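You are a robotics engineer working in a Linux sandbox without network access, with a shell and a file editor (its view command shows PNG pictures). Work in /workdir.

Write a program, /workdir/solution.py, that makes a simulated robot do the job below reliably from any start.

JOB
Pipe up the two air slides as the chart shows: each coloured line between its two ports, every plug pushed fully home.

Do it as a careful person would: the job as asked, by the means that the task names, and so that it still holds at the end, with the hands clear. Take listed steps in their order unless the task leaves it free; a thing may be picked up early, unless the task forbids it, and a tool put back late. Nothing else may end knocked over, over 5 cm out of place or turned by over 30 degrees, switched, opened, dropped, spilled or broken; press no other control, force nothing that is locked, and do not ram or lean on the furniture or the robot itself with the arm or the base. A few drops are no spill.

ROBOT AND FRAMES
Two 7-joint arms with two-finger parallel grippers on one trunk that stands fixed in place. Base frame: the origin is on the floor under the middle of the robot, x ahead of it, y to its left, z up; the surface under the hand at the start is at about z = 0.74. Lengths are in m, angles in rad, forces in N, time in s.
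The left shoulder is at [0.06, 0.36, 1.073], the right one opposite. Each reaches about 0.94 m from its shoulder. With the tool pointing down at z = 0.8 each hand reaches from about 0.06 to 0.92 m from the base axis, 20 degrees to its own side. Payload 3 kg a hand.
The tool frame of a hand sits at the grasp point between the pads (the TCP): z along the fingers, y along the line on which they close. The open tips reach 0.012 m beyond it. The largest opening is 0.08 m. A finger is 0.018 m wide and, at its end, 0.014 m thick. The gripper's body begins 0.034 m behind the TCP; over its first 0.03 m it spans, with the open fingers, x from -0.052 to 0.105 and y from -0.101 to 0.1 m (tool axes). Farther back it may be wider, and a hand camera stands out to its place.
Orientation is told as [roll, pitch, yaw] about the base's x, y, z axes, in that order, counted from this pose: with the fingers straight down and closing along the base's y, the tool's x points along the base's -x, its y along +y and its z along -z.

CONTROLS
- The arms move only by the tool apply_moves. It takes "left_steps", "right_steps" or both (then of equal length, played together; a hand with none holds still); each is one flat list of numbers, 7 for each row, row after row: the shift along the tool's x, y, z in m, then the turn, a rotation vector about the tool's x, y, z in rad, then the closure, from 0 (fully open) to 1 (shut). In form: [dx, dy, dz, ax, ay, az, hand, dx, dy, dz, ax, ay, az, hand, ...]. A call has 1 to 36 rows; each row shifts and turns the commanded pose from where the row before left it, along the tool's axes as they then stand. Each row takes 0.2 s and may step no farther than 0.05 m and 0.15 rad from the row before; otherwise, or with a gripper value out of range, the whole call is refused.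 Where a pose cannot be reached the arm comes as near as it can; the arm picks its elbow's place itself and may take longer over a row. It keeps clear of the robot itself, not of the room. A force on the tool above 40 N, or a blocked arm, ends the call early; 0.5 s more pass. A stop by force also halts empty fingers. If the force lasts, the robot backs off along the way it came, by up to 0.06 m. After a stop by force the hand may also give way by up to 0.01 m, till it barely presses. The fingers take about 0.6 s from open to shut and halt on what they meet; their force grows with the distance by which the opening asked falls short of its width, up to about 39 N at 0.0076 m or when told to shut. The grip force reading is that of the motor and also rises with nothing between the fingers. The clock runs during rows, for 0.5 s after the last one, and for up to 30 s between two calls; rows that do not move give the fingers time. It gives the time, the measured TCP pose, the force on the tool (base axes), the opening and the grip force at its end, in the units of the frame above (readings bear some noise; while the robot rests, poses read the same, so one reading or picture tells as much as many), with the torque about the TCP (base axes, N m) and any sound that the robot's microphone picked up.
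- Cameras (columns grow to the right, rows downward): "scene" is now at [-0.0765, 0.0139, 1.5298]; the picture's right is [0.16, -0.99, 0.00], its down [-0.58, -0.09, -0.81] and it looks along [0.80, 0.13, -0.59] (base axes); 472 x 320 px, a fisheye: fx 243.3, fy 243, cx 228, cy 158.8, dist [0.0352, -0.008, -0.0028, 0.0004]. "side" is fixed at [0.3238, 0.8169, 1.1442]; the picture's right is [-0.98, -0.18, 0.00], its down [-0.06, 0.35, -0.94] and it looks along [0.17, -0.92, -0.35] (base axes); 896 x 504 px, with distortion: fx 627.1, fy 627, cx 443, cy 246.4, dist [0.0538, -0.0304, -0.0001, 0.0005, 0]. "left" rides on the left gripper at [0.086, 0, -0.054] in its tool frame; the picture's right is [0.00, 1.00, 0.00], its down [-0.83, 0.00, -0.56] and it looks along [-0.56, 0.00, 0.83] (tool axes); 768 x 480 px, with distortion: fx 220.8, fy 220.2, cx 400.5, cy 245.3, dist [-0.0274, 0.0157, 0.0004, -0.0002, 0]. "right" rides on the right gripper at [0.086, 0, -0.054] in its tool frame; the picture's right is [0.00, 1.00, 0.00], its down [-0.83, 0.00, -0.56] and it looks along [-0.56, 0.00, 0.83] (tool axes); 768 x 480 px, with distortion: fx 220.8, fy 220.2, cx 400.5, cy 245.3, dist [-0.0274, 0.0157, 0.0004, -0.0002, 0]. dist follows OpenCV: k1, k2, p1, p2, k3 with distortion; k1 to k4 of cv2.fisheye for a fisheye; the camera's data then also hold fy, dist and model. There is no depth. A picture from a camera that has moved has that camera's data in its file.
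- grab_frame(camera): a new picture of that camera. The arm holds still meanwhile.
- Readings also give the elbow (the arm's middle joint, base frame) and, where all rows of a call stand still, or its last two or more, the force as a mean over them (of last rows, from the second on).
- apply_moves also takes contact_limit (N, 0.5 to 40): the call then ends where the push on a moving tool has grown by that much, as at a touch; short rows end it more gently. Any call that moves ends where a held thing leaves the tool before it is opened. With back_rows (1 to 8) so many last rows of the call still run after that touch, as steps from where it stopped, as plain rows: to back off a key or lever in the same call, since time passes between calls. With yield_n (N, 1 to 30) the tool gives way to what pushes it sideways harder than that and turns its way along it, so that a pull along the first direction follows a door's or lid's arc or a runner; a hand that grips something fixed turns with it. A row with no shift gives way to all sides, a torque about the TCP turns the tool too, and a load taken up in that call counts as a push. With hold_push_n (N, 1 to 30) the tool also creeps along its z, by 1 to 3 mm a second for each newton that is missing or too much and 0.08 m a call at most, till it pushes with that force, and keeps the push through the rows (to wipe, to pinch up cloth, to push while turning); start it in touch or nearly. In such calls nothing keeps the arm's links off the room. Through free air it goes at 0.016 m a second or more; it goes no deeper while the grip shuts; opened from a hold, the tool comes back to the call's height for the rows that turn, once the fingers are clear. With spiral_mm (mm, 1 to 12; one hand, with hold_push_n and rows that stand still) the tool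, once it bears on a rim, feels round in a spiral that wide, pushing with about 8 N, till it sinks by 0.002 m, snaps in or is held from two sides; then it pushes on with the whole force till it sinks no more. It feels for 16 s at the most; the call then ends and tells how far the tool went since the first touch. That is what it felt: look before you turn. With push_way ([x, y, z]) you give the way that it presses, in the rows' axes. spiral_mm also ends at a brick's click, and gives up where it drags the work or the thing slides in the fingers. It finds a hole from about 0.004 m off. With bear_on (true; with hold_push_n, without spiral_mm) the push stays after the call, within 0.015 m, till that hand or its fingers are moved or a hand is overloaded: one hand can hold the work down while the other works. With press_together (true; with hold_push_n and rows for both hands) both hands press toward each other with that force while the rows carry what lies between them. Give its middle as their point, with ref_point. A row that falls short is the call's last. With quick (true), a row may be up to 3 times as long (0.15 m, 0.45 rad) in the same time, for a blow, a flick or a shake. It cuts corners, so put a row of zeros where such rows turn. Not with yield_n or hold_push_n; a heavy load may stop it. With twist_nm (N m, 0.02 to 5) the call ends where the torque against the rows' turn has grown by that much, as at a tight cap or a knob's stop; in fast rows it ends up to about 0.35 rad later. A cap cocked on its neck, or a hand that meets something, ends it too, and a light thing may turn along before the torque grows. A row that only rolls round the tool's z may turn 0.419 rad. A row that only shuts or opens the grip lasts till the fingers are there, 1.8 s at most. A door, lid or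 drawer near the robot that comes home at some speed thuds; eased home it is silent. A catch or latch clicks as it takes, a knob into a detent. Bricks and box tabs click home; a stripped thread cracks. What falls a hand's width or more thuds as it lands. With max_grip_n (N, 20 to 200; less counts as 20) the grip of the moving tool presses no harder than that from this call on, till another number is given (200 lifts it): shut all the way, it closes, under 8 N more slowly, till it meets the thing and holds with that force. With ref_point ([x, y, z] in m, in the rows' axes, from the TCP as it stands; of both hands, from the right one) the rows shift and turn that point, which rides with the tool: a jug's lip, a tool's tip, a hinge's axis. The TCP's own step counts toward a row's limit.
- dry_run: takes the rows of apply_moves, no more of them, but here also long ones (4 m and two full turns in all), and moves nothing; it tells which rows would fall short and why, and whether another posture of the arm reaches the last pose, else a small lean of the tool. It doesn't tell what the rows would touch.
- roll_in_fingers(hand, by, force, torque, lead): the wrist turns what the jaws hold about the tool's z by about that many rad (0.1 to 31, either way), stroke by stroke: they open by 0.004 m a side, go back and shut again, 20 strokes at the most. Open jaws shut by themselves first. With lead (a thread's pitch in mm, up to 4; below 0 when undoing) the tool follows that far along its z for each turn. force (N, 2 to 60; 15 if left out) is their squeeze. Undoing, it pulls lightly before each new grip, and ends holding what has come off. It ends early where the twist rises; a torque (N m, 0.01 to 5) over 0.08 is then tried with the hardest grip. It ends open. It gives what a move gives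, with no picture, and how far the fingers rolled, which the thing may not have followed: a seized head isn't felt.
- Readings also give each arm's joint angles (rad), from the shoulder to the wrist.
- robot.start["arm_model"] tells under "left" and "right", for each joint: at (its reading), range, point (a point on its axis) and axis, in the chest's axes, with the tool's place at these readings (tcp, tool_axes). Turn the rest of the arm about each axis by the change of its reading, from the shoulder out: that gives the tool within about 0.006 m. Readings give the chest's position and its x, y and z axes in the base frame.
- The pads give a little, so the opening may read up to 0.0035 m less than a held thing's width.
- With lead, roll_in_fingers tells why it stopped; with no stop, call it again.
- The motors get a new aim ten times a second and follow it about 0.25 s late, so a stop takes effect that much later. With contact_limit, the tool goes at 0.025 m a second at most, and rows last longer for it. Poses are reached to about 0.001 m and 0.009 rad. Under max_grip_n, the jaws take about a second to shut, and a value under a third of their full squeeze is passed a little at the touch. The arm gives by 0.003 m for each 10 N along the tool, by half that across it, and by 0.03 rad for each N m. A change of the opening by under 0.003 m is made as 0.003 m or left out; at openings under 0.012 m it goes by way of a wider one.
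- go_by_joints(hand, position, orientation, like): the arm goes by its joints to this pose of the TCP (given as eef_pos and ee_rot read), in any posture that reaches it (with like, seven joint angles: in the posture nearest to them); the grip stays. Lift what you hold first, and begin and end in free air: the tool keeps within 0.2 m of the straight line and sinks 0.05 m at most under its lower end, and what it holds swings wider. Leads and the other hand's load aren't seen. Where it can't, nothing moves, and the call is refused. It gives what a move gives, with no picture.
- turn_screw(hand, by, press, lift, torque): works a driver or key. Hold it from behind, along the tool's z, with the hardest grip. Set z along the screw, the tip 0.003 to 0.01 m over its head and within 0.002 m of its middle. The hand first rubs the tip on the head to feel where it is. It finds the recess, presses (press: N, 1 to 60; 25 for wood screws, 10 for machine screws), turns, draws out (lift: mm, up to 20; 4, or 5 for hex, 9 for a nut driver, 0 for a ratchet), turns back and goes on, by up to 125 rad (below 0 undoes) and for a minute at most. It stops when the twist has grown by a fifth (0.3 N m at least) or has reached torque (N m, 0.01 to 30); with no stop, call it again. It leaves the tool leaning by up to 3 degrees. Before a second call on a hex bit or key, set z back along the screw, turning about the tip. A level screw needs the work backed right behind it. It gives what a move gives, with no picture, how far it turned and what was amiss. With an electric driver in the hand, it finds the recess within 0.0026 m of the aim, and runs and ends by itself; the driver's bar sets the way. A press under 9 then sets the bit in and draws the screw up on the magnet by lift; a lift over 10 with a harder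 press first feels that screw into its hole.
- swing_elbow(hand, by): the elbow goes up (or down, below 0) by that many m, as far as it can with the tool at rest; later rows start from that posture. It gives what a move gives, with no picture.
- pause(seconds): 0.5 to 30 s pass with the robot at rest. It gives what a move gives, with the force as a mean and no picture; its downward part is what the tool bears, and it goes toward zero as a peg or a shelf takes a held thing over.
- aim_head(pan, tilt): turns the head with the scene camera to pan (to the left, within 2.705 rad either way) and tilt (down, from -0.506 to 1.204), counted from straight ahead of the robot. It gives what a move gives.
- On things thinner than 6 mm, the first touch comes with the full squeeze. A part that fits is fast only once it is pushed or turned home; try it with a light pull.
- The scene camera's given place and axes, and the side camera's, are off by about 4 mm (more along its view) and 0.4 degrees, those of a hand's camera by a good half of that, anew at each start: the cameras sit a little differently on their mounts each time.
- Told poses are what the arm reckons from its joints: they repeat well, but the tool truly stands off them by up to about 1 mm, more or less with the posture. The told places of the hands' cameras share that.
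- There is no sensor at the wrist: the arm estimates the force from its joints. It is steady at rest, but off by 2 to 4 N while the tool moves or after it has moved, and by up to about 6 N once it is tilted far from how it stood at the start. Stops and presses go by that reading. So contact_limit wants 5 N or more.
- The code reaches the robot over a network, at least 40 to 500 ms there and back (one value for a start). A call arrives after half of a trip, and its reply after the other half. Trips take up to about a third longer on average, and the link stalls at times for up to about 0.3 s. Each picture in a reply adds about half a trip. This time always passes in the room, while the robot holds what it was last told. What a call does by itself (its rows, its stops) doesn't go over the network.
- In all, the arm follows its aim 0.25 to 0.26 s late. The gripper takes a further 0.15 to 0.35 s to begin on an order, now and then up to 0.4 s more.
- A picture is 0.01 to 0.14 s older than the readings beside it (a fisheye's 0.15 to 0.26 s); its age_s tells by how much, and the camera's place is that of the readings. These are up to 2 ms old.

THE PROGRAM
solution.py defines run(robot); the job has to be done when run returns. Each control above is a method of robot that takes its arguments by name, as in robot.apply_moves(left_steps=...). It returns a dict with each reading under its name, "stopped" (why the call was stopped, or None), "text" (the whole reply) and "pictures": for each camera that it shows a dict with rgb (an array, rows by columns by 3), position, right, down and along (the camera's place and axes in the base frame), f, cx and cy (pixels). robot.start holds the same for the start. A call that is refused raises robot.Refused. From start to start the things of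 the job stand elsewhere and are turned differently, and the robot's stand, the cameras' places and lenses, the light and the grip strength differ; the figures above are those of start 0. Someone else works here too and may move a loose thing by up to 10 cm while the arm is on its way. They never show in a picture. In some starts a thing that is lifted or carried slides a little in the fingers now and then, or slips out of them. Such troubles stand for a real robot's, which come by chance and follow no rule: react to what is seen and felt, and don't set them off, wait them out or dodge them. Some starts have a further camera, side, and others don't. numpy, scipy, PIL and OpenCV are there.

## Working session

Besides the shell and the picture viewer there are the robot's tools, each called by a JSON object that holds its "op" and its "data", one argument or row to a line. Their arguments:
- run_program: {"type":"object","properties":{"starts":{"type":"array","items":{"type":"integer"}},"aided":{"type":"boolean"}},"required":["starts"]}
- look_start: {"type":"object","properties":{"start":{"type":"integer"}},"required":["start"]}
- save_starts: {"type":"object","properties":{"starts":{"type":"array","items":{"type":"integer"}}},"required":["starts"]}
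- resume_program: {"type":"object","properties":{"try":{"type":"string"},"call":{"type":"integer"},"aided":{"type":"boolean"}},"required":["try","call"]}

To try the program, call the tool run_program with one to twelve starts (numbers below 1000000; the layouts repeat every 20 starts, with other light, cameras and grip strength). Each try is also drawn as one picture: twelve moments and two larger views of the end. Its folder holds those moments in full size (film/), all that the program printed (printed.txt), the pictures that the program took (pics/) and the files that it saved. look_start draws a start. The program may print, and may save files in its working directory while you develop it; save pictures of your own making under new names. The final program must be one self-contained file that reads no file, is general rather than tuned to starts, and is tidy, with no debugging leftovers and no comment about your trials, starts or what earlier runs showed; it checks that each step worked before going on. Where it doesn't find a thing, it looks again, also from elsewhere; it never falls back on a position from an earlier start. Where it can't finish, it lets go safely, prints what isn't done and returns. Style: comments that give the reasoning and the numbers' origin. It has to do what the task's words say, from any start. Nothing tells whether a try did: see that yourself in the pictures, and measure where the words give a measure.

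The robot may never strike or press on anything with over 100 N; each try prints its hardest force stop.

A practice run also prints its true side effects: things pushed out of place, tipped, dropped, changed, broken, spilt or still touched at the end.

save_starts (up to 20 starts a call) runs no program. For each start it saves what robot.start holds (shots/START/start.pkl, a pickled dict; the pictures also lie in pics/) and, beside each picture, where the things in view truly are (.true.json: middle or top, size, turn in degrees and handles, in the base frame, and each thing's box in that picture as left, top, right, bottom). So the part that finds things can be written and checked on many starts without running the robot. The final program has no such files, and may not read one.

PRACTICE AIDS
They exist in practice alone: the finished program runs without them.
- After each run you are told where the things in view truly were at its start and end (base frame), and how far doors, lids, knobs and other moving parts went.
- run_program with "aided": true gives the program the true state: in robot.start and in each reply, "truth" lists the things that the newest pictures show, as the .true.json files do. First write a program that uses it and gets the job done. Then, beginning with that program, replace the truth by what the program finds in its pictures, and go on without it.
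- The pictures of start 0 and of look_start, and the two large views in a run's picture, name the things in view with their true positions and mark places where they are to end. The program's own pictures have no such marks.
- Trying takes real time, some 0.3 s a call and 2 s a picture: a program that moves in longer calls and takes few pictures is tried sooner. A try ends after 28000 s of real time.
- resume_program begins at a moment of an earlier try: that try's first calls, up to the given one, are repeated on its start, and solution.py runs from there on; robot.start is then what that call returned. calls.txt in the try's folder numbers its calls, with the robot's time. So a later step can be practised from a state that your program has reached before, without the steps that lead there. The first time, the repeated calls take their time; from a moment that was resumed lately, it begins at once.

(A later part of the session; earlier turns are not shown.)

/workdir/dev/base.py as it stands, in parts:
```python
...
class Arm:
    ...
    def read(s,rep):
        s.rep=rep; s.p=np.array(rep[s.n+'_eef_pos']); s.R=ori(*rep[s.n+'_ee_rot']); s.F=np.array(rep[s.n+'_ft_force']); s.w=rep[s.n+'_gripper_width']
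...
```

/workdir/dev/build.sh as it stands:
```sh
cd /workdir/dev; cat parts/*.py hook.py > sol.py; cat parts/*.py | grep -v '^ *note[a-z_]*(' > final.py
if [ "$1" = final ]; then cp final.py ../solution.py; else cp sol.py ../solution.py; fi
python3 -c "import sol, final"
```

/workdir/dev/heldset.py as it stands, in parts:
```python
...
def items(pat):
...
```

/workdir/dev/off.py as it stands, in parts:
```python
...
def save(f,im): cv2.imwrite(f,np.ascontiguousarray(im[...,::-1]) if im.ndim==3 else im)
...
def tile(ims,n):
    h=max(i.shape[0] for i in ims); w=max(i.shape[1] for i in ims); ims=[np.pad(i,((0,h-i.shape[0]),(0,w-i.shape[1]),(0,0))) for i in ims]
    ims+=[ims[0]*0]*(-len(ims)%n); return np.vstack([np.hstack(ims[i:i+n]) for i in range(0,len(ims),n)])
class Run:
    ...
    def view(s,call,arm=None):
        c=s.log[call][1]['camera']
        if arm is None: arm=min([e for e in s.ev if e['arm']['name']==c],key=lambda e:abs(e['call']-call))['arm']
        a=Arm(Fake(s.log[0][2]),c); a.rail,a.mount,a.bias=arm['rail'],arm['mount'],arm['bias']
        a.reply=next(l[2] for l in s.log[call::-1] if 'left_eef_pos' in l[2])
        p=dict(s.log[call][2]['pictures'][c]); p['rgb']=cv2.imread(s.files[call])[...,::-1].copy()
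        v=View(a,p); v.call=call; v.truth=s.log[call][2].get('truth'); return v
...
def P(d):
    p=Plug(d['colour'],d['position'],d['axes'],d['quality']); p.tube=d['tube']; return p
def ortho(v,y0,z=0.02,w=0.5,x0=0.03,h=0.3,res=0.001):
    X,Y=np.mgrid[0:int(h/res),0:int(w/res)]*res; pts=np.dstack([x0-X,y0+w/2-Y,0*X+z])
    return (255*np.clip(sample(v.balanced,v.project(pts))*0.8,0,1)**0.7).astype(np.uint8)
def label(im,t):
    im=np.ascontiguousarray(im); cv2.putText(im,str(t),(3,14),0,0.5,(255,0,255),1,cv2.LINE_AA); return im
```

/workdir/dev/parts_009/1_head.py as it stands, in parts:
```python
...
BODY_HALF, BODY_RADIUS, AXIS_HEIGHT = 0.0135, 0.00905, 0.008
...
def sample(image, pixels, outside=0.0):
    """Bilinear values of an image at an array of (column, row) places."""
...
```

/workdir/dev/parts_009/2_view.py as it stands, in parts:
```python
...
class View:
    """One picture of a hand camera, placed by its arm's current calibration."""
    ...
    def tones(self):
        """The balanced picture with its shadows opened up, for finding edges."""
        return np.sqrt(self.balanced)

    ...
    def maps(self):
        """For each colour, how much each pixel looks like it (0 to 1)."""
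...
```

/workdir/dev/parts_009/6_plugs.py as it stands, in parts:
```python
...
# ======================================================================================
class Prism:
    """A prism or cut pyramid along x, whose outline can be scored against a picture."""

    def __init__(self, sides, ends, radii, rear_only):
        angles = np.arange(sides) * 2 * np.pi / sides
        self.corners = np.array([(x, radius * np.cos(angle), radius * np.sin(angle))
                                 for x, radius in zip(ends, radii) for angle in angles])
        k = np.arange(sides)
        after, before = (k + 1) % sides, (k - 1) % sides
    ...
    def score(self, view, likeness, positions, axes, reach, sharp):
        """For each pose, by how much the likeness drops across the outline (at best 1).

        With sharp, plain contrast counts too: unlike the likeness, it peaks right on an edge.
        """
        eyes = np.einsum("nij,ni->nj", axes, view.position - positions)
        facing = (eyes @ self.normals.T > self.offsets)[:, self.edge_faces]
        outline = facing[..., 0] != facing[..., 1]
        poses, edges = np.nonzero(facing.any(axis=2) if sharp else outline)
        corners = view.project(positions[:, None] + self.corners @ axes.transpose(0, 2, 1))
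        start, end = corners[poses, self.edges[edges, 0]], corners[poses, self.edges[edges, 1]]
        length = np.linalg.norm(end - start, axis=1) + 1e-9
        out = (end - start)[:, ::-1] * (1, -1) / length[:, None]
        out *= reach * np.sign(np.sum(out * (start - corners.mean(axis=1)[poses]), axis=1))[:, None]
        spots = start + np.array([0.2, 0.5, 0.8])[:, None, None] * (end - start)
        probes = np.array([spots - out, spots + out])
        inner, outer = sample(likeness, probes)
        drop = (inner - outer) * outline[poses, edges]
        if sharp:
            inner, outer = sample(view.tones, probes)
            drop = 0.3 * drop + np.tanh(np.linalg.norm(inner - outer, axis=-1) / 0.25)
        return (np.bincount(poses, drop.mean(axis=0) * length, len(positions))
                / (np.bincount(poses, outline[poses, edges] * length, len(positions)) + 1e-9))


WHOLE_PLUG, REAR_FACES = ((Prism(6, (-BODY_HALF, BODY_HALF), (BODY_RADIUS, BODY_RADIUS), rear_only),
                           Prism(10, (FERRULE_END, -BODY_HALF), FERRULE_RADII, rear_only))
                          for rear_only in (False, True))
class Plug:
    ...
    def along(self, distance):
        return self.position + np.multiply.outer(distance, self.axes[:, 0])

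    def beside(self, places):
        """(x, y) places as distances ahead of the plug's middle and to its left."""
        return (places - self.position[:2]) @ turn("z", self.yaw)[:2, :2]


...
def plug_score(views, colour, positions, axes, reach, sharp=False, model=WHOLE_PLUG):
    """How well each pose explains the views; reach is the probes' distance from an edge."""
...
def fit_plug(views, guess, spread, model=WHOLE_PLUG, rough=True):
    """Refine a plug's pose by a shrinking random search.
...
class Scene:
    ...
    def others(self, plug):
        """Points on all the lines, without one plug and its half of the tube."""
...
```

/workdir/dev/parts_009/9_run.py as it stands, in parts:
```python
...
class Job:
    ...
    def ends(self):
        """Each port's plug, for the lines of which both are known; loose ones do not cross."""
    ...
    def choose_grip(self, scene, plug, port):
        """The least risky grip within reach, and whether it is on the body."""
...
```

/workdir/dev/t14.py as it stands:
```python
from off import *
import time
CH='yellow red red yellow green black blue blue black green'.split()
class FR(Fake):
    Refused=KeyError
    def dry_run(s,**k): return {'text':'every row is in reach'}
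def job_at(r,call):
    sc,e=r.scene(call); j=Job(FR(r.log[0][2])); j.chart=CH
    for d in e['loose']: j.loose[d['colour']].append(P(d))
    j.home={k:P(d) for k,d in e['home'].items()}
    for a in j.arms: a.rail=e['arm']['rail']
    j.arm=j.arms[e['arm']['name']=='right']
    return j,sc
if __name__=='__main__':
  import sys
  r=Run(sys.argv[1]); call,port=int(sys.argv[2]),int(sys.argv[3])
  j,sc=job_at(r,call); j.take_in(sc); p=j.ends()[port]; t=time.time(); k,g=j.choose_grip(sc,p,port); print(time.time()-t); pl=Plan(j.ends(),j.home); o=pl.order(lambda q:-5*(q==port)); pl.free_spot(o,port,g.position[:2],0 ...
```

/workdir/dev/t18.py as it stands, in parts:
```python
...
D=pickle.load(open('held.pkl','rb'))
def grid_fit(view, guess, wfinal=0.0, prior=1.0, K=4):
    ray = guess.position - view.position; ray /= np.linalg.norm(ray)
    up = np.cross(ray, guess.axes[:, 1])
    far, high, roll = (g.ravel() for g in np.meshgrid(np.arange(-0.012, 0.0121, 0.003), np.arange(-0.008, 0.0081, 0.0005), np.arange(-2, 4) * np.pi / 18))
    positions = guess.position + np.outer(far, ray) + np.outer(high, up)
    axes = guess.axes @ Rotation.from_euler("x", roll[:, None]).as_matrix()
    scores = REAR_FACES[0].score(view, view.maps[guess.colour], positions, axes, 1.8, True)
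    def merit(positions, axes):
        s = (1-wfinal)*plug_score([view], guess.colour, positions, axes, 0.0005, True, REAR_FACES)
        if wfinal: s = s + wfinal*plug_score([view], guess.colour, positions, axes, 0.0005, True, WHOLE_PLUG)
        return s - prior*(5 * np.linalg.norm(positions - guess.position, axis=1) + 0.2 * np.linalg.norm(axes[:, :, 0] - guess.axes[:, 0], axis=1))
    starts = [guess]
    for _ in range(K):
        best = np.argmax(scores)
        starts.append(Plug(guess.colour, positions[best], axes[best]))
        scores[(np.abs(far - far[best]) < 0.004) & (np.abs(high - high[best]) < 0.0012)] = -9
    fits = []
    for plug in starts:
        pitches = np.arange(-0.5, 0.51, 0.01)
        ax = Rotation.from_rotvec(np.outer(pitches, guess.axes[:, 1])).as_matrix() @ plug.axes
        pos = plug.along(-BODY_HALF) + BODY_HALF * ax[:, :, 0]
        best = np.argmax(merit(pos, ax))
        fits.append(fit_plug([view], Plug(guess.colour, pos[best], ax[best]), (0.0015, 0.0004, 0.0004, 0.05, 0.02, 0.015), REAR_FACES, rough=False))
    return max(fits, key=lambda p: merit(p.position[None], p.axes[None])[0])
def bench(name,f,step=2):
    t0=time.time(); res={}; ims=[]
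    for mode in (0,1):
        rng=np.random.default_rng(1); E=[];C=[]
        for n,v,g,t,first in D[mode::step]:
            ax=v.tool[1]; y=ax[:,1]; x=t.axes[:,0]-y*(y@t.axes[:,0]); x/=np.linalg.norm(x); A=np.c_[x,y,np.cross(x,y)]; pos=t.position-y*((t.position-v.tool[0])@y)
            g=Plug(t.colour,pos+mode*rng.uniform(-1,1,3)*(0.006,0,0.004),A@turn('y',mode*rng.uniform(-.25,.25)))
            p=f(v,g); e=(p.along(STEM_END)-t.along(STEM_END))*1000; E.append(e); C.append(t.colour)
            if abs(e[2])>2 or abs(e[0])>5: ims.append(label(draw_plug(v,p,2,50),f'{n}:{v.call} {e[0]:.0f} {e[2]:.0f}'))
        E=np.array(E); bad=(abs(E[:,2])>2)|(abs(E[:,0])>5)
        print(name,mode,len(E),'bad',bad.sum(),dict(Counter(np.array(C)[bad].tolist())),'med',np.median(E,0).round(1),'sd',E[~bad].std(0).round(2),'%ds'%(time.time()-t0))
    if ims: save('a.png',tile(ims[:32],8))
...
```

View /workdir/dev/a.png

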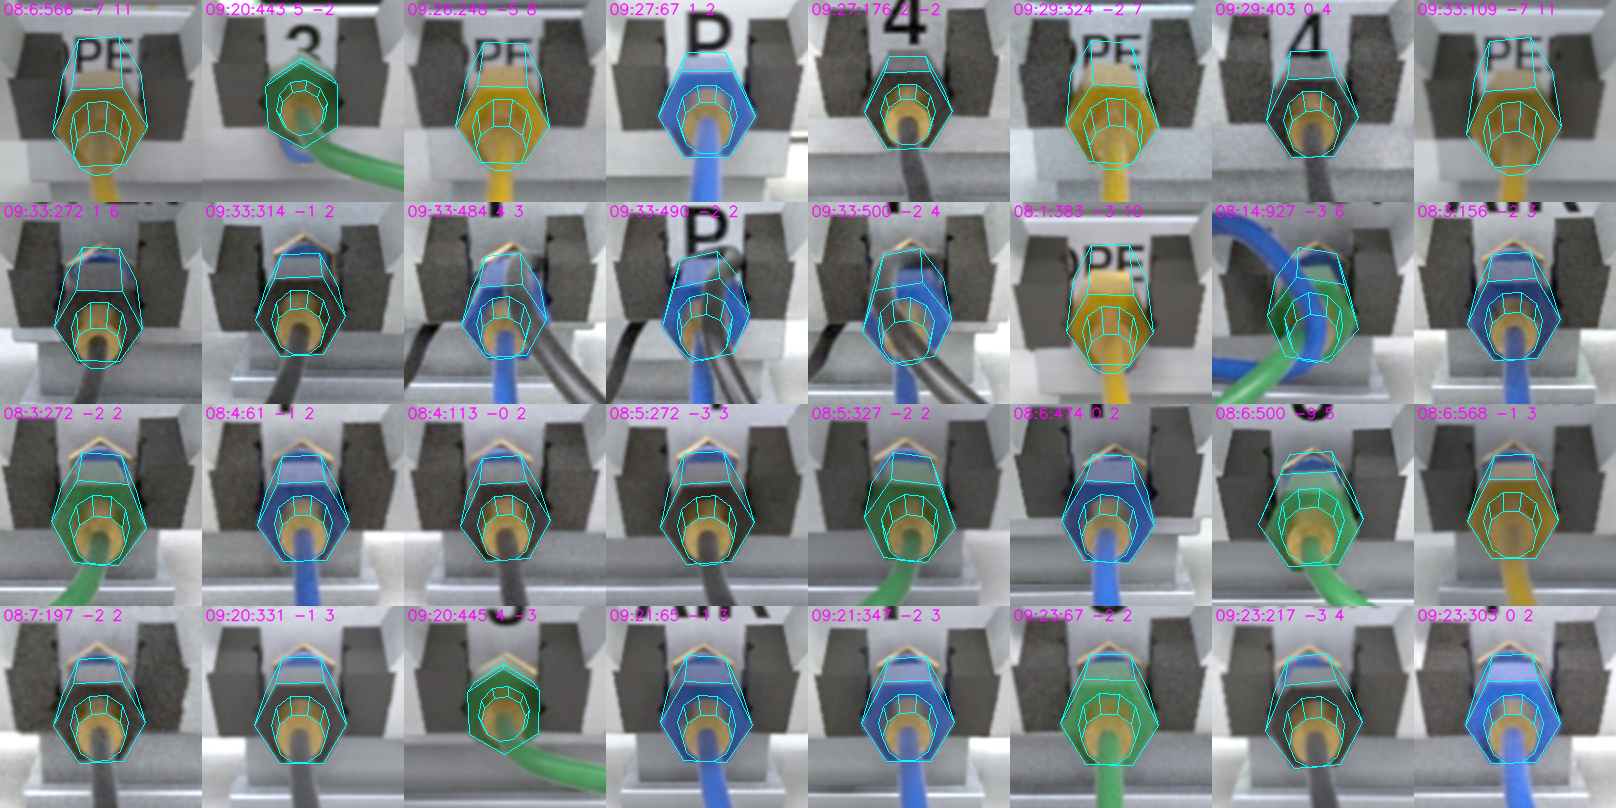

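```bash
cd /workdir/dev; python3 - <<'E'
p='parts/6_plugs.py'; s=open(p).read()
s=s.replace('''            inner, outer = sample(view.tones, probes)
            drop = 0.3 * drop + np.tanh(np.linalg.norm(inner - outer, axis=-1) / 0.25)
''','''            contrast = [np.linalg.norm(np.subtract(*sample(tones, probes)), axis=-1) for tones in view.tones]
            drop = 0.3 * drop + np.tanh(np.min(contrast, axis=0) / TT[0])
''').replace("class Prism:","TT=[0.25]\nclass Prism:")
open(p,'w').write(s)
p='parts/2_view.py'; s=open(p).read()
s=s.replace("return np.sqrt(self.balanced)","return [np.sqrt(self.balanced)]")
open(p,'w').write(s)
s=open('t18.py').read()
s=s.replace("def grid_fit(","""D2=[]
for a,b in zip(D,D[1:]):
    if a[0]==b[0] and b[1].call-a[1].call==2:
        v=b[1]; w=View.__new__(View); w.__dict__.update(v.__dict__); d=(v.lens[:2,2]-a[1].lens[:2,2]).round().astype(int); R=lambda im:np.roll(im,d[::-1],(0,1))
        w.tones=[v.tones,R(a[1].tones)]; w.maps={k:np.minimum(v.maps[k],R(a[1].maps[k])) for k in v.maps}
        if not (b[0]=='09:33' and 480<v.call<502 or b[0]=='08:14' and 910<v.call<940): D2.append((b[0],w,*b[2:]))
D=D2
def grid_fit(""").replace("step=2","step=1").replace("D[mode::step]","D")
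open('t18.py','w').write(s)
E
sh build.sh; python3 -c "
from t18 import *
for tt in (0.25,0.12):
  sol.TT[0]=tt
  for w in (0,1,0.5): bench(f'grid {tt} {w}',lambda v,g:grid_fit(v,g,w,0.5))"
```

```text
grid 0.25 0 0 152 bad 31 {'yellow': 16, 'blue': 5, 'red': 2, 'black': 6, 'green': 2} med [ 0.3 -0.1  0.6] sd [1.12 1.41 0.82] 12s
grid 0.25 0 1 152 bad 38 {'green': 6, 'yellow': 14, 'blue': 4, 'red': 3, 'black': 11} med [ 0.1 -0.   0.9] sd [1.17 0.77 0.86] 24s
grid 0.25 1 0 152 bad 2 {'black': 1, 'green': 1} med [ 0.8 -0.1  0.1] sd [1.04 1.32 0.62] 13s
grid 0.25 1 1 152 bad 9 {'black': 4, 'green': 2, 'yellow': 2, 'blue': 1} med [ 0.7 -0.   0.2] sd [1.25 1.33 0.65] 27s
grid 0.25 0.5 0 152 bad 3 {'green': 1, 'blue': 1, 'red': 1} med [ 0.6 -0.1  0.2] sd [1.05 1.32 0.63] 14s
grid 0.25 0.5 1 152 bad 10 {'black': 7, 'green': 1, 'blue': 1, 'yellow': 1} med [ 0.7 -0.1  0.3] sd [1.34 1.35 0.7 ] 27s
grid 0.12 0 0 152 bad 32 {'black': 16, 'yellow': 8, 'green': 3, 'blue': 4, 'red': 1} med [-0.2 -0.   0.7] sd [1.23 1.45 0.79] 11s
grid 0.12 0 1 152 bad 38 {'green': 4, 'yellow': 10, 'black': 16, 'blue': 6, 'red': 2} med [-0.2  0.   0.8] sd [1.57 1.46 1.03] 24s
grid 0.12 1 0 152 bad 8 {'green': 2, 'blue': 1, 'red': 1, 'yellow': 1, 'black': 3} med [ 0.5 -0.   0.2] sd [1.25 0.74 0.73] 13s
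grid 0.12 1 1 152 bad 25 {'black': 13, 'green': 5, 'red': 2, 'yellow': 4, 'blue': 1} med [ 0.4 -0.1  0.3] sd [1.47 1.37 0.67] 27s
grid 0.12 0.5 0 152 bad 9 {'black': 3, 'blue': 2, 'green': 1, 'yellow': 2, 'red': 1} med [ 0.4 -0.1  0.1] sd [1.34 1.33 0.69] 13s
grid 0.12 0.5 1 152 bad 23 {'black': 13, 'green': 5, 'yellow': 1, 'blue': 2, 'red': 2} med [ 0.3 -0.1  0.3] sd [1.48 1.38 0.71] 27s
```

```bash
cd /workdir/dev; cat > t19.py <<'E'
from t18 import *
def fit2(view, guess, first=REAR_FACES, prior=0.5, K=4):
    ray = (guess.position - view.position) / np.linalg.norm(guess.position - view.position)
    far, high, roll = np.mgrid[-0.012:0.0121:0.003, -0.008:0.0081:0.0005, -np.pi / 9:0.6:np.pi / 18].reshape(3, -1)
    positions = guess.position + np.outer(far, ray) + np.outer(high, np.cross(ray, guess.axes[:, 1]))
    axes = guess.axes @ Rotation.from_euler("x", roll[:, None]).as_matrix()
    scores = first[0].score(view, view.maps[guess.colour], positions, axes, 1.8, True)
    def merit(positions, axes):
        s = plug_score([view], guess.colour, positions, axes, 0.0005, True)
        return s - prior*(5 * np.linalg.norm(positions - guess.position, axis=1) + 0.2 * np.linalg.norm(axes[:, :, 0] - guess.axes[:, 0], axis=1))
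    starts = [guess]
    for _ in range(K):
        best = np.argmax(scores)
        starts.append(Plug(guess.colour, positions[best], axes[best]))
        scores[(np.abs(far - far[best]) < 0.004) & (np.abs(high - high[best]) < 0.0012)] = -9
    fits = []
    for plug in starts:
        pitches = np.arange(-0.5, 0.51, 0.01)
        ax = Rotation.from_rotvec(np.outer(pitches, guess.axes[:, 1])).as_matrix() @ plug.axes
        pos = plug.along(-BODY_HALF) + BODY_HALF * ax[:, :, 0]
        best = np.argmax(merit(pos, ax))
        fits.append(fit_plug([view], Plug(guess.colour, pos[best], ax[best]), (0.0015, 0.0004, 0.0004, 0.05, 0.02, 0.015), rough=False))
    return max(fits, key=lambda p: merit(p.position[None], p.axes[None])[0])
for tt in (0.25,0.4):
  sol.TT[0]=tt
  bench(f'whole {tt}',lambda v,g:fit2(v,g,WHOLE_PLUG,K=6)); bench(f'rear {tt}',lambda v,g:fit2(v,g,K=6))
E
python3 t19.py
```

```text
whole 0.25 0 152 bad 1 {'green': 1} med [0.6 0.1 0.1] sd [1.   0.76 0.6 ] 24s
whole 0.25 1 152 bad 15 {'black': 11, 'green': 3, 'blue': 1} med [0.4 0.1 0.3] sd [1.2  1.29 0.59] 48s
rear 0.25 0 152 bad 3 {'green': 1, 'blue': 1, 'yellow': 1} med [0.7 0.  0.1] sd [1.08 1.28 0.6 ] 23s
rear 0.25 1 152 bad 10 {'black': 6, 'green': 2, 'blue': 1, 'yellow': 1} med [0.5 0.  0.2] sd [1.27 1.3  0.6 ] 46s
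whole 0.4 0 152 bad 5 {'green': 2, 'blue': 1, 'yellow': 2} med [0.7 0.  0.1] sd [0.97 0.75 0.59] 24s
whole 0.4 1 152 bad 16 {'black': 8, 'green': 4, 'blue': 2, 'yellow': 2} med [ 0.5 -0.   0.2] sd [1.21 1.3  0.6 ] 48s
rear 0.4 0 152 bad 4 {'green': 1, 'blue': 1, 'yellow': 2} med [0.9 0.  0.1] sd [1.06 1.27 0.61] 23s
rear 0.4 1 152 bad 13 {'black': 6, 'green': 4, 'blue': 1, 'yellow': 2} med [0.5 0.  0.1] sd [1.23 1.31 0.56] 47s
```

View /workdir/dev/a.png

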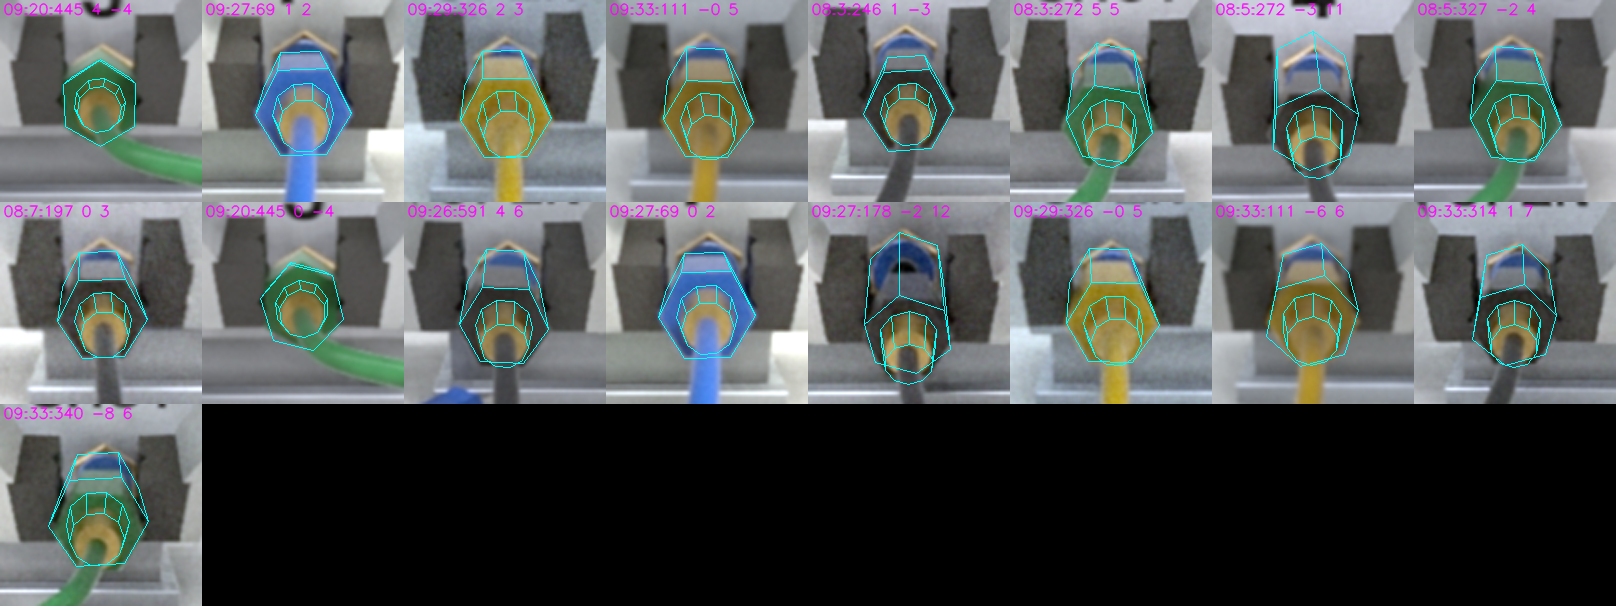

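```bash
cd /workdir/dev; cat > calls.py <<'E'
from off import *
import sys
def show(run,a,b):
    r=Run(run); o=r.ev[-1]['arm']['rail'][:3]
    for i in range(a,b):
        n,kw,x=r.log[i]
        if n=='apply_moves':
            h='left' if 'left_steps' in kw else 'right'
            print(i,h[0],(x[h+'_eef_pos']-o).round(3),np.round(x[h+'_ee_rot'][1:],2),x[h+'_ft_force'],x[h+'_gripper_width'],(x['stopped'] or '')[11:18])
    return r
if __name__=='__main__':
    r=show(sys.argv[1],int(sys.argv[2]),int(sys.argv[3]))
    cs=[int(c) for c in sys.argv[4:]]
    if cs: save('a.png',tile([label(cv2.resize(r.view(min(r.calls,key=lambda k:abs(k-c))).rgb[::-1,::-1],None,fx=0.7,fy=0.7),c) for c in cs],3))
E
python3 calls.py 009_start33 500 510 470 475 506 ; cp a.png b.png; python3 calls.py 009_start26 496 514 495 509 511;  python3 -c "
import cv2,numpy as np; cv2.imwrite('a.png',np.vstack([cv2.imread('b.png'),cv2.imread('a.png')]))"
```

```text
501 r [-0.026 -0.054  0.054] [-0.5  0. ] [1.4, 0.6, -0.4] 0.0169 row 1 (
503 r [-0.133 -0.058  0.08 ] [-0.42 -0.1 ] [1.1, 0.6, -0.6] 0.0169 
504 r [-0.133 -0.059  0.019] [-0.42 -0.09] [0.9, 1.0, 0.3] 0.0169 row 13 
505 r [-0.133 -0.059  0.019] [-0.42 -0.09] [0.8, 1.3, -0.2] 0.0288 
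506 r [-0.173 -0.057  0.11 ] [-0.42 -0.1 ] [4.1, -1.3, -1.3] 0.0292 
507 r [-0.156 -0.064  0.175] [-0.44 -0.09] [11.3, -0.4, -9.7] 0.0288 row 3 (
508 r [-0.144 -0.557  0.233] [ 0.01 -0.  ] [-0.3, 1.0, 0.0] 0.0288 
497 r [-0.143 -0.128  0.109] [0.   0.65] [2.8, -0.7, -0.5] 0.0224 
498 r [-0.143 -0.128  0.054] [0.   0.65] [1.0, -0.1, 1.3] 0.0224 
499 r [-0.143 -0.128  0.034] [0.   0.65] [2.6, -0.3, 1.1] 0.0224 
500 r [-0.143 -0.128  0.018] [0.   0.65] [2.1, -0.2, -0.6] 0.0224 
501 r [-0.143 -0.128  0.013] [0.   0.65] [1.1, -0.7, 0.5] 0.0224 
502 r [-0.143 -0.128  0.013] [0.   0.65] [1.2, -0.6, 0.5] 0.003 
504 r [-0.168 -0.22   0.026] [-0.01  0.79] [7.5, 2.9, 1.2] 0.003 row 8 (
505 r [-0.168 -0.219  0.016] [-0.01  0.79] [8.5, 4.5, 4.1] 0.003 
506 r [-0.165 -0.218  0.018] [-0.02  0.8 ] [2.2, 0.9, 1.4] 0.0148 
507 r [-0.169 -0.219  0.106] [-0.01  0.8 ] [11.5, 8.6, -5.4] 0.0152 
508 r [-0.104 -0.194  0.134] [0.4 0. ] [2.0, 0.1, -0.9] 0.0794 
510 r [-0.098 -0.228  0.126] [0.39 0.04] [5.8, 8.7, -2.5] 0.0711 row 4 (
512 r [-0.131 -0.219  0.13 ] [0.37 0.05] [5.4, 5.7, -2.6] 0.0787 row 3 (
```

View /workdir/dev/a.png

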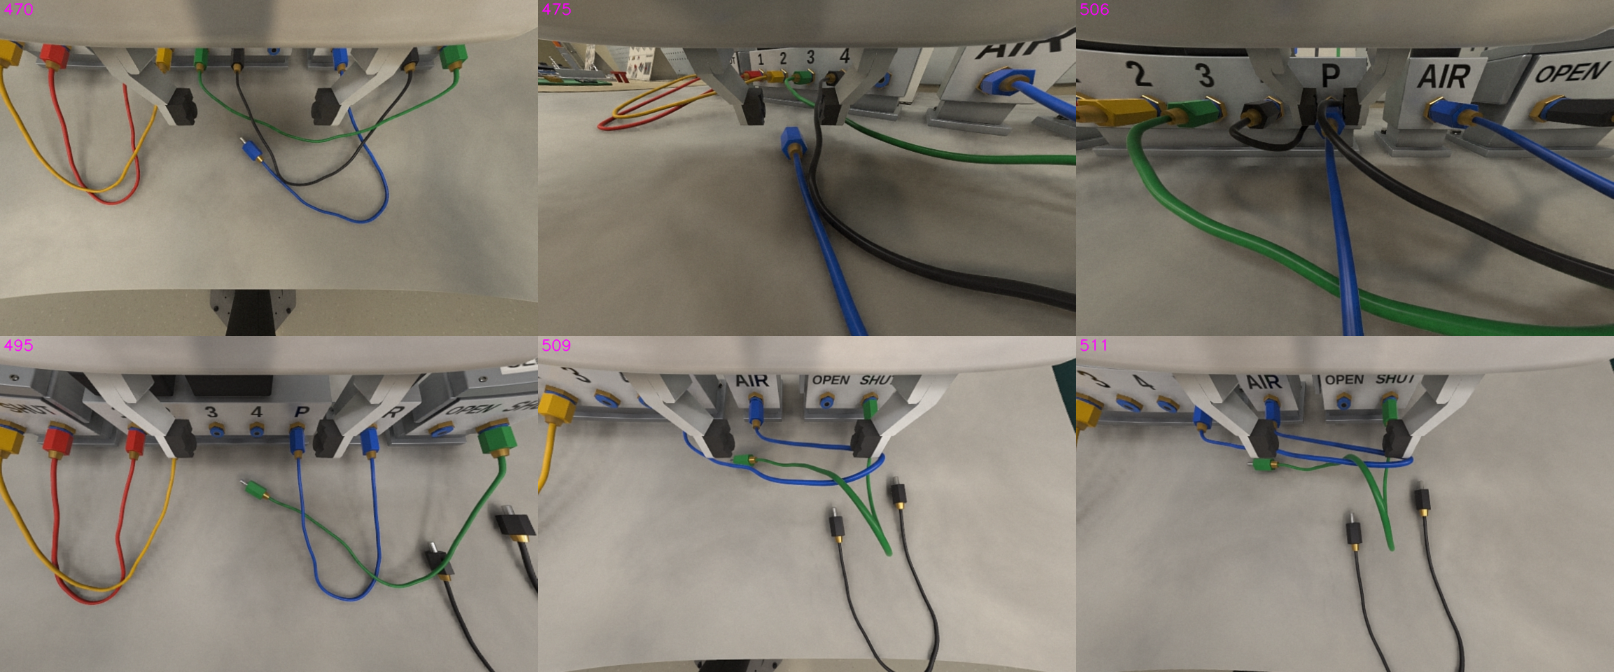

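```bash
cd /workdir/dev; cat > dec.py <<'E'
"""python3 dec.py run:call:port ...  -> top view + obstacle points + chosen grip"""
from t14 import *
import sys
ims=[]
for a in sys.argv[1:]:
    run,call,port=a.split(':'); r=Run(run if '_' in run else sorted(glob.glob(f'../runs/*_start{run}'))[-1].split('/')[-1]); call=int(call); port=int(port)
    j,sc=job_at(r,call); p=j.ends().get(port); v=sc.views[0]; y0=p.position[1] if p else sc.views[-1].position[1]; res=0.0008
    im=ortho(v,y0,z=0.012,w=0.32,x0=0.01,h=0.3,res=res); px=lambda q:np.c_[(y0+0.16-q[:,1])/res,(0.01-q[:,0])/res].round().astype(np.int32)
    if p:
        o=sc.others(p)
        for q,z in zip(px(o),o[:,2]): cv2.circle(im,tuple(q.tolist()),0,(0,255,255) if z<0.015 else (255,0,255))
        cv2.polylines(im,[px(p.tube)],False,(255,255,255),1)
        try:
            k,g=j.choose_grip(sc,p,port)
            for s,gap in zip((1,-1),g.gaps): cv2.polylines(im,[px(g.position+np.array([(-.009,s*gap,.012),(.009,s*gap,.012),(.009,s*(gap+.014),.012),(-.009,s*(gap+.014),.012)])@g.axes.T)],True,(255,128,0),1)
        except Failure as f: print(f)
    ims.append(label(im,a))
save('a.png',tile(ims,4))
E
python3 dec.py 33:471:6 21:105:6 27:392:9 26:200:6 26:207:5 37:272:3 37:351:3 21:82:9 | cut -c1-150
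```

```text
[0] PORT 6 right blue [-0.1324 -0.0243  0.008 ] 0.71 q 1.27 body 0.0 [0.0171 0.0171] 0.0 clean yaw 0.71 0
[0] PORT 6 right blue [-0.0988 -0.0691  0.008 ] 0.33 q 1.24 tube 0.96 [0.011 0.011] 0.0 clean yaw 0.33 0
[0] PORT 9 right green [-0.16   -0.0422  0.008 ] -0.84 q 1.21 tube 0.96 [0.011 0.011] 0.0 clean yaw -0.93 0
[0] PORT 6 right blue [-0.1326 -0.1315  0.008 ] -0.39 q 1.1 tube 1.0 [0.011 0.011] 0.0 clean yaw -0.39 0
[0] PORT 5 right black [-0.1476 -0.1372  0.008 ] 1.47 q 0.55 tube 1.35 [0.011 0.011] 0.0 clean yaw 1.11 0
[0] PORT 3 left yellow [-0.0139 -0.2432  0.0273] -0.45 q 0.68 tube 1.76 [0.015 0.012] 0.03 clean yaw -0.14 0
no grip is within reach
[0] PORT 9 right green [-0.083  -0.0344  0.008 ] -0.0 q 1.25 body 0.28 [0.0224 0.0224] 0.0 clean yaw 0.4 0
```

View /workdir/dev/a.png

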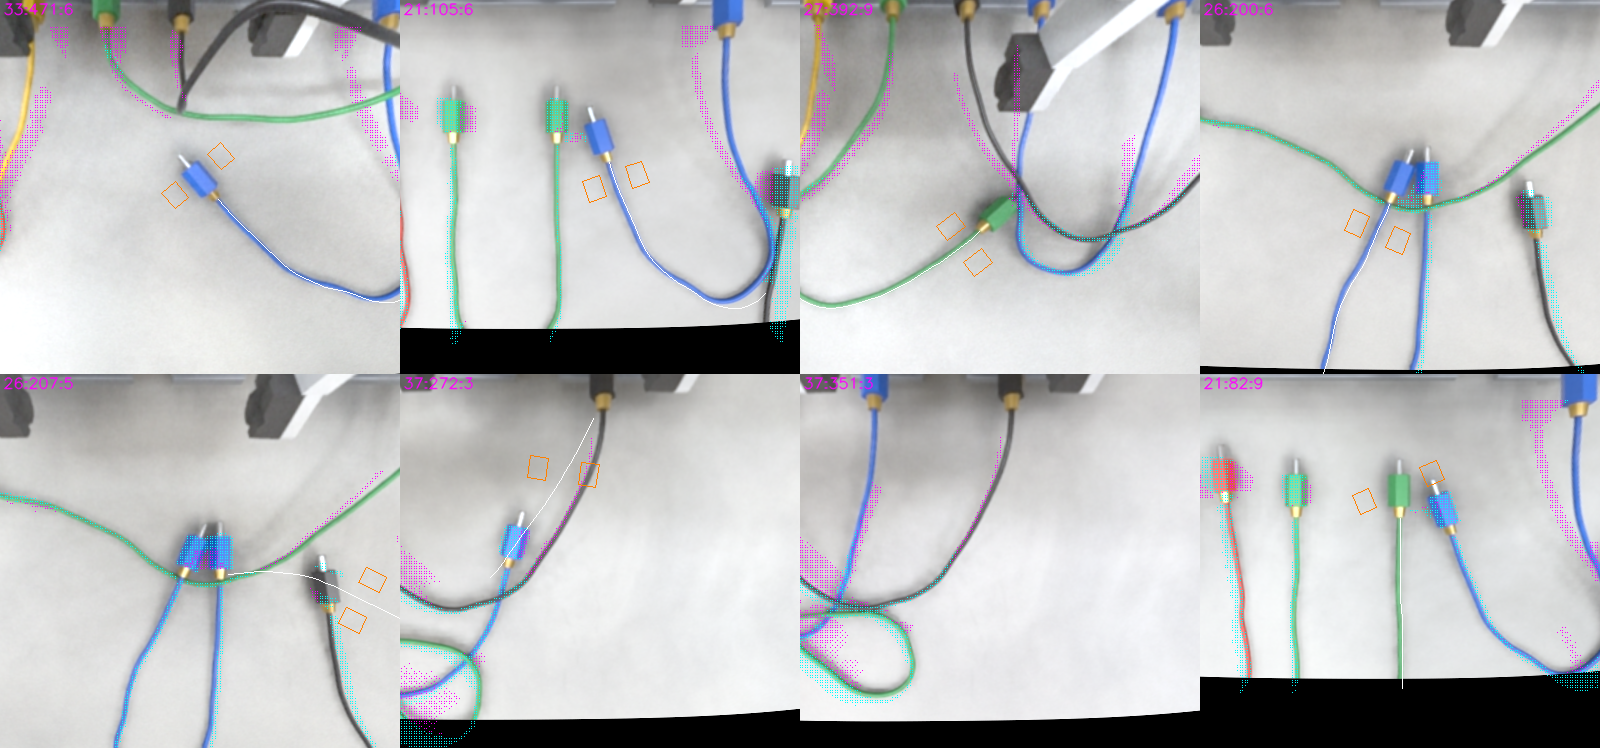

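```bash
cd /workdir/dev; python3 - <<'E'
from off import *
Q={};H={};L={}
for run in sorted(glob.glob('../runs/009*')):
    r=Run(run.split('/')[-1])
    for e in r.ev:
        if e['kind'].startswith('check'): Q.setdefault(e['plug']['colour'],[]).append((e['plug']['quality'],1000*(e['plug']['position']-e['guess']['position'])[0]))
        if e['kind']=='hover':
            g=P(e['guess']); H.setdefault(g.colour,[]).append((e['plug']['quality'],*np.abs(1000*g.beside(e['plug']['position'][:2]))))
for c,v in Q.items(): v=np.array(v); print(c,'check q',np.sort(v[:,0])[[0,1,2,len(v)//2]].round(2),'dx',np.sort(v[:,1])[[0,1,len(v)//2,-2,-1]].round(1))
for c,v in H.items(): v=np.array(v); print(c,len(v),'hover q',np.sort(v[:,0])[[0,1,2,len(v)//2]].round(2),'dx',np.sort(v[:,1])[[len(v)//2,-2,-1]].round(1),'dy',np.sort(v[:,2])[[len(v)//2,-2,-1]].round(1))
E
grep -h check5 ../runs/009_start33/notes.txt | cut -c1-120;  grep -h 'push' ../runs/009*/notes.txt | awk '{print $3}' | sort | uniq -c; grep -h '^\[34[0-9]\|^\[28[0-9]' ../runs/009_start20/notes.txt | cut -c1-150; python3 calls.py 009_start20 286 291;  python3 calls.py 009_start20 305 314
```

```text
green check q [1.05 1.07 1.12 1.16] dx [1.  1.1 1.5 1.8 1.9]
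blue check q [0.24 1.   1.03 1.32] dx [-0.5  0.2  1.6  2.2  2.4]
black check q [0.8  0.82 0.84 0.98] dx [-3.1 -0.9  1.4  1.8  1.9]
red check q [1.23 1.27 1.3  1.35] dx [0.2 0.4 0.9 1.2 1.2]
yellow check q [1.02 1.03 1.09 1.12] dx [-0.5  0.1  0.6  0.9  1. ]
red 19 hover q [0.94 1.03 1.04 1.07] dx [0.6 1.4 1.5] dy [0.3 0.6 0.7]
yellow 18 hover q [0.99 1.   1.   1.02] dx [0.3 0.8 0.9] dy [0.3 1.  1. ]
black 25 hover q [-0.    0.68  0.7   0.78] dx [0.3 0.9 1. ] dy [0.5 1.1 1.2]
green 20 hover q [0.67 0.82 0.87 0.94] dx [1.1 1.9 2. ] dy [0.6 2.2 2.2]
blue 19 hover q [0.86 0.92 0.93 0.99] dx [0.7 1.1 1.1] dy [0.3 0.9 1.2]
[547]   check5 q 1.13 d [-3.1  0.2 -0.1] [ 0.1  -0.03 -0.02] tip [-3.1 -0.5  0.8] true_err [0.7 0.2 1. ]
[854]   check5 q 0.82 d [ 0.9 -0.3 -0.4] [-0.09 -0.02 -0.02] tip [ 0.9 -0.7  0. ] true_err [ 1.7 -0.2  0.7]
      9 False
     80 True
[281] PORT 4 right green [-0.1117  0.0127  0.008 ] 1.14 q 1.19 body 0.06 [0.0199 0.0199] 0.0 clean yaw 0.94 0
[285]   hover q 1.09 d [ 1.5  0.7 -0.2] [-0.09 -0.02 -0.02] tip [0.5 1.4 0.3] true_err [1.  1.3 0. ]
[288] grip 0.0165 30.6 [ 0.0005 -0.      0.0006] [-0.499  -0.7007  2.    ]
[289] FAIL 4 the plug slipped out of the fingers
[344] PORT 5 right black [-0.0813 -0.2414  0.008 ] -0.41 q 0.94 body 0.23 [0.0186 0.0166] 0.03 clean yaw -0.31 0
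[348]   hover q -0.00 d [ 0.2 -1.1 -0.3] [ 0.    0.01 -0.04] tip [-0.7 -2.  -0.6] true_err [-31.3 -23.2  -0.1]
[348] FAIL 5 the plug has been moved
286 r [-0.112  0.01   0.022] [-0.42  0.95] [-0.5, -1.3, 1.0] 0.0399 
287 r [-0.111  0.012  0.017] [-0.42  0.95] [-0.7, -1.3, 0.6] 0.0399 
288 r [-0.111  0.012  0.018] [-0.42  0.95] [-0.5, -0.7, 2.0] 0.0165 
289 r [-0.12   0.     0.051] [-0.42  0.95] [-1.3, -0.3, -0.6] 0.0 row 3 (
290 r [-0.12   0.     0.051] [-0.42  0.95] [-1.5, -0.4, -0.4] 0.012 
305 r [-0.115 -0.004  0.017] [-0.42  1.02] [0.2, 0.5, -0.4] 0.0174 
306 r [-0.13  -0.026  0.076] [-0.42  1.02] [0.5, -1.0, -0.8] 0.0174 
308 r [-0.116  0.036  0.081] [-0.42 -0.1 ] [0.4, -0.3, 0.2] 0.0174 
309 r [-0.115  0.036  0.017] [-0.42 -0.1 ] [0.3, 0.6, 0.9] 0.0174 
310 r [-0.115  0.036  0.017] [-0.42 -0.1 ] [0.4, 0.7, 1.3] 0.0294 
311 r [-0.158  0.041  0.111] [-0.42 -0.1 ] [0.7, -0.7, 0.2] 0.0294 
312 r [-0.056 -0.291  0.135] [ 0.4 -0. ] [0.4, -1.3, -3.3] 0.0801 
```

```bash
cd /workdir/dev; cat > qual.py <<'E'
from off import *
import sys
T={};F=[];seen=set();E=[];M=[]
for run in sorted(glob.glob('../runs/'+sys.argv[1])):
    r=Run(run.split('/')[-1])
    for e in r.ev:
        if e['kind']!='scene': continue
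        tr=[t for c in range(e['call']-2*e['n']-8*(e['n']==4),e['call']+1) for t in (r.log[c][2].get('truth') or []) if t['name'].endswith('plug')]; o=e['arm']['rail'][:3]
        for d in e['loose']:
            k=(run,tuple(d['position']))
            if d['quality']==0 or k in seen: continue
            seen.add(k); p=P(d); c=p.along(0.002)+o; t=min([t for t in tr if t['name']==p.colour+' plug'],key=lambda t:np.linalg.norm(c-t['centre']),default=None)
            dy=t and (np.degrees(p.yaw)-t['yaw']-90+180)%360-180
            if t is None or np.linalg.norm(c-t['centre'])>0.005 or abs(dy)>10: F.append((run[-7:],e['call'],p.colour,round(p.quality,2),p.position.round(2).tolist(),t and int(1000*np.linalg.norm(c-t['centre'])),t and int(dy)))
            else: T.setdefault(p.colour,[]).append(p.quality); E.append(np.r_[(c-t['centre'])*1000,dy])
for c,v in T.items(): print(c,len(v),np.sort(v)[:5].round(2))
print(np.median(E,0),np.std(E,0))
for f in F: print(*f)
E
python3 qual.py '009*'
```

```text
yellow 62 [0.91 0.91 0.94 0.97 0.97]
red 68 [1.01 1.03 1.03 1.05 1.09]
green 150 [0.81 0.9  1.01 1.03 1.04]
blue 114 [0.81 0.81 0.97 1.01 1.02]
black 99 [0.56 0.59 0.66 0.71 0.72]
[ 0.3632 -0.1155  0.3154  0.0665] [0.6507 0.6146 0.4763 1.453 ]
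start20 22 blue 0.57 [-0.07, -0.07, 0.02] 25 13
start20 297 black 0.52 [-0.01, 0.12, 0.04] 375 106
start23 170 black 0.58 [-0.32, -0.09, 0.01] 240 -80
start26 115 black 0.59 [-0.15, -0.14, 0.01] 98 -89
start26 199 black 0.54 [-0.15, -0.14, 0.01] 105 75
start26 206 black 0.55 [-0.15, -0.14, 0.01] 105 76
start26 264 black 0.58 [-0.15, -0.14, 0.01] 105 75
start26 297 black 0.66 [-0.14, -0.16, 0.01] 85 -132
start26 310 black 0.55 [-0.13, -0.15, 0.01] 93 41
start26 368 black 0.52 [-0.14, -0.15, 0.01] 94 46
start26 405 black 0.55 [-0.14, -0.15, 0.01] 86 -134
start26 412 black 0.58 [-0.14, -0.15, 0.01] 85 -133
start26 430 green 0.59 [-0.01, -0.3, 0.03] 16 2
start26 569 blue 0.53 [-0.04, -0.07, 0.04] 36 -145
start29 175 yellow 0.71 [-0.04, -0.24, 0.05] 496 -178
start29 175 yellow 0.63 [-0.01, -0.24, 0.04] 497 -13
start29 303 yellow 0.7 [-0.04, -0.23, 0.05] 510 137
start33 601 black 0.51 [-0.05, -0.0, 0.04] 36 178
start33 651 black 0.53 [-0.05, -0.01, 0.04] 35 179
start37 107 yellow 0.63 [-0.01, -0.24, 0.02] 532 0
start37 170 yellow 0.53 [-0.09, -0.13, 0.01] 405 170
start37 235 yellow 0.68 [-0.01, -0.24, 0.03] 490 -9
start37 297 yellow 0.78 [-0.02, -0.24, 0.03] 486 -1
start37 306 yellow 0.57 [-0.02, -0.01, 0.03] 267 -19
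start37 315 yellow 0.71 [-0.04, -0.01, 0.05] 260 -144
start37 322 yellow 0.78 [-0.02, -0.24, 0.03] 486 -2
start37 351 yellow 0.51 [-0.01, -0.24, 0.05] 486 16
start37 361 yellow 0.74 [-0.01, -0.01, 0.03] 261 14
start37 378 yellow 0.61 [-0.03, -0.24, 0.06] 490 -92
start37 386 yellow 0.66 [-0.04, -0.0, 0.06] 254 -168
start37 405 yellow 0.65 [-0.04, -0.01, 0.06] 262 -132
start37 421 yellow 0.57 [-0.02, -0.23, 0.04] 472 73
start37 429 yellow 0.66 [-0.04, -0.24, 0.05] 487 -141
start37 449 yellow 0.53 [-0.02, 0.0, 0.04] 247 85
start37 482 yellow 0.64 [-0.01, -0.01, 0.05] 264 13
start37 510 yellow 0.61 [-0.04, -0.0, 0.05] 254 -171
start37 510 green 1.04 [-0.25, -0.0, 0.01] 2 14
start37 516 green 1.12 [-0.25, -0.0, 0.01] 2 15
start37 550 yellow 0.72 [-0.04, -0.0, 0.05] 249 176
```

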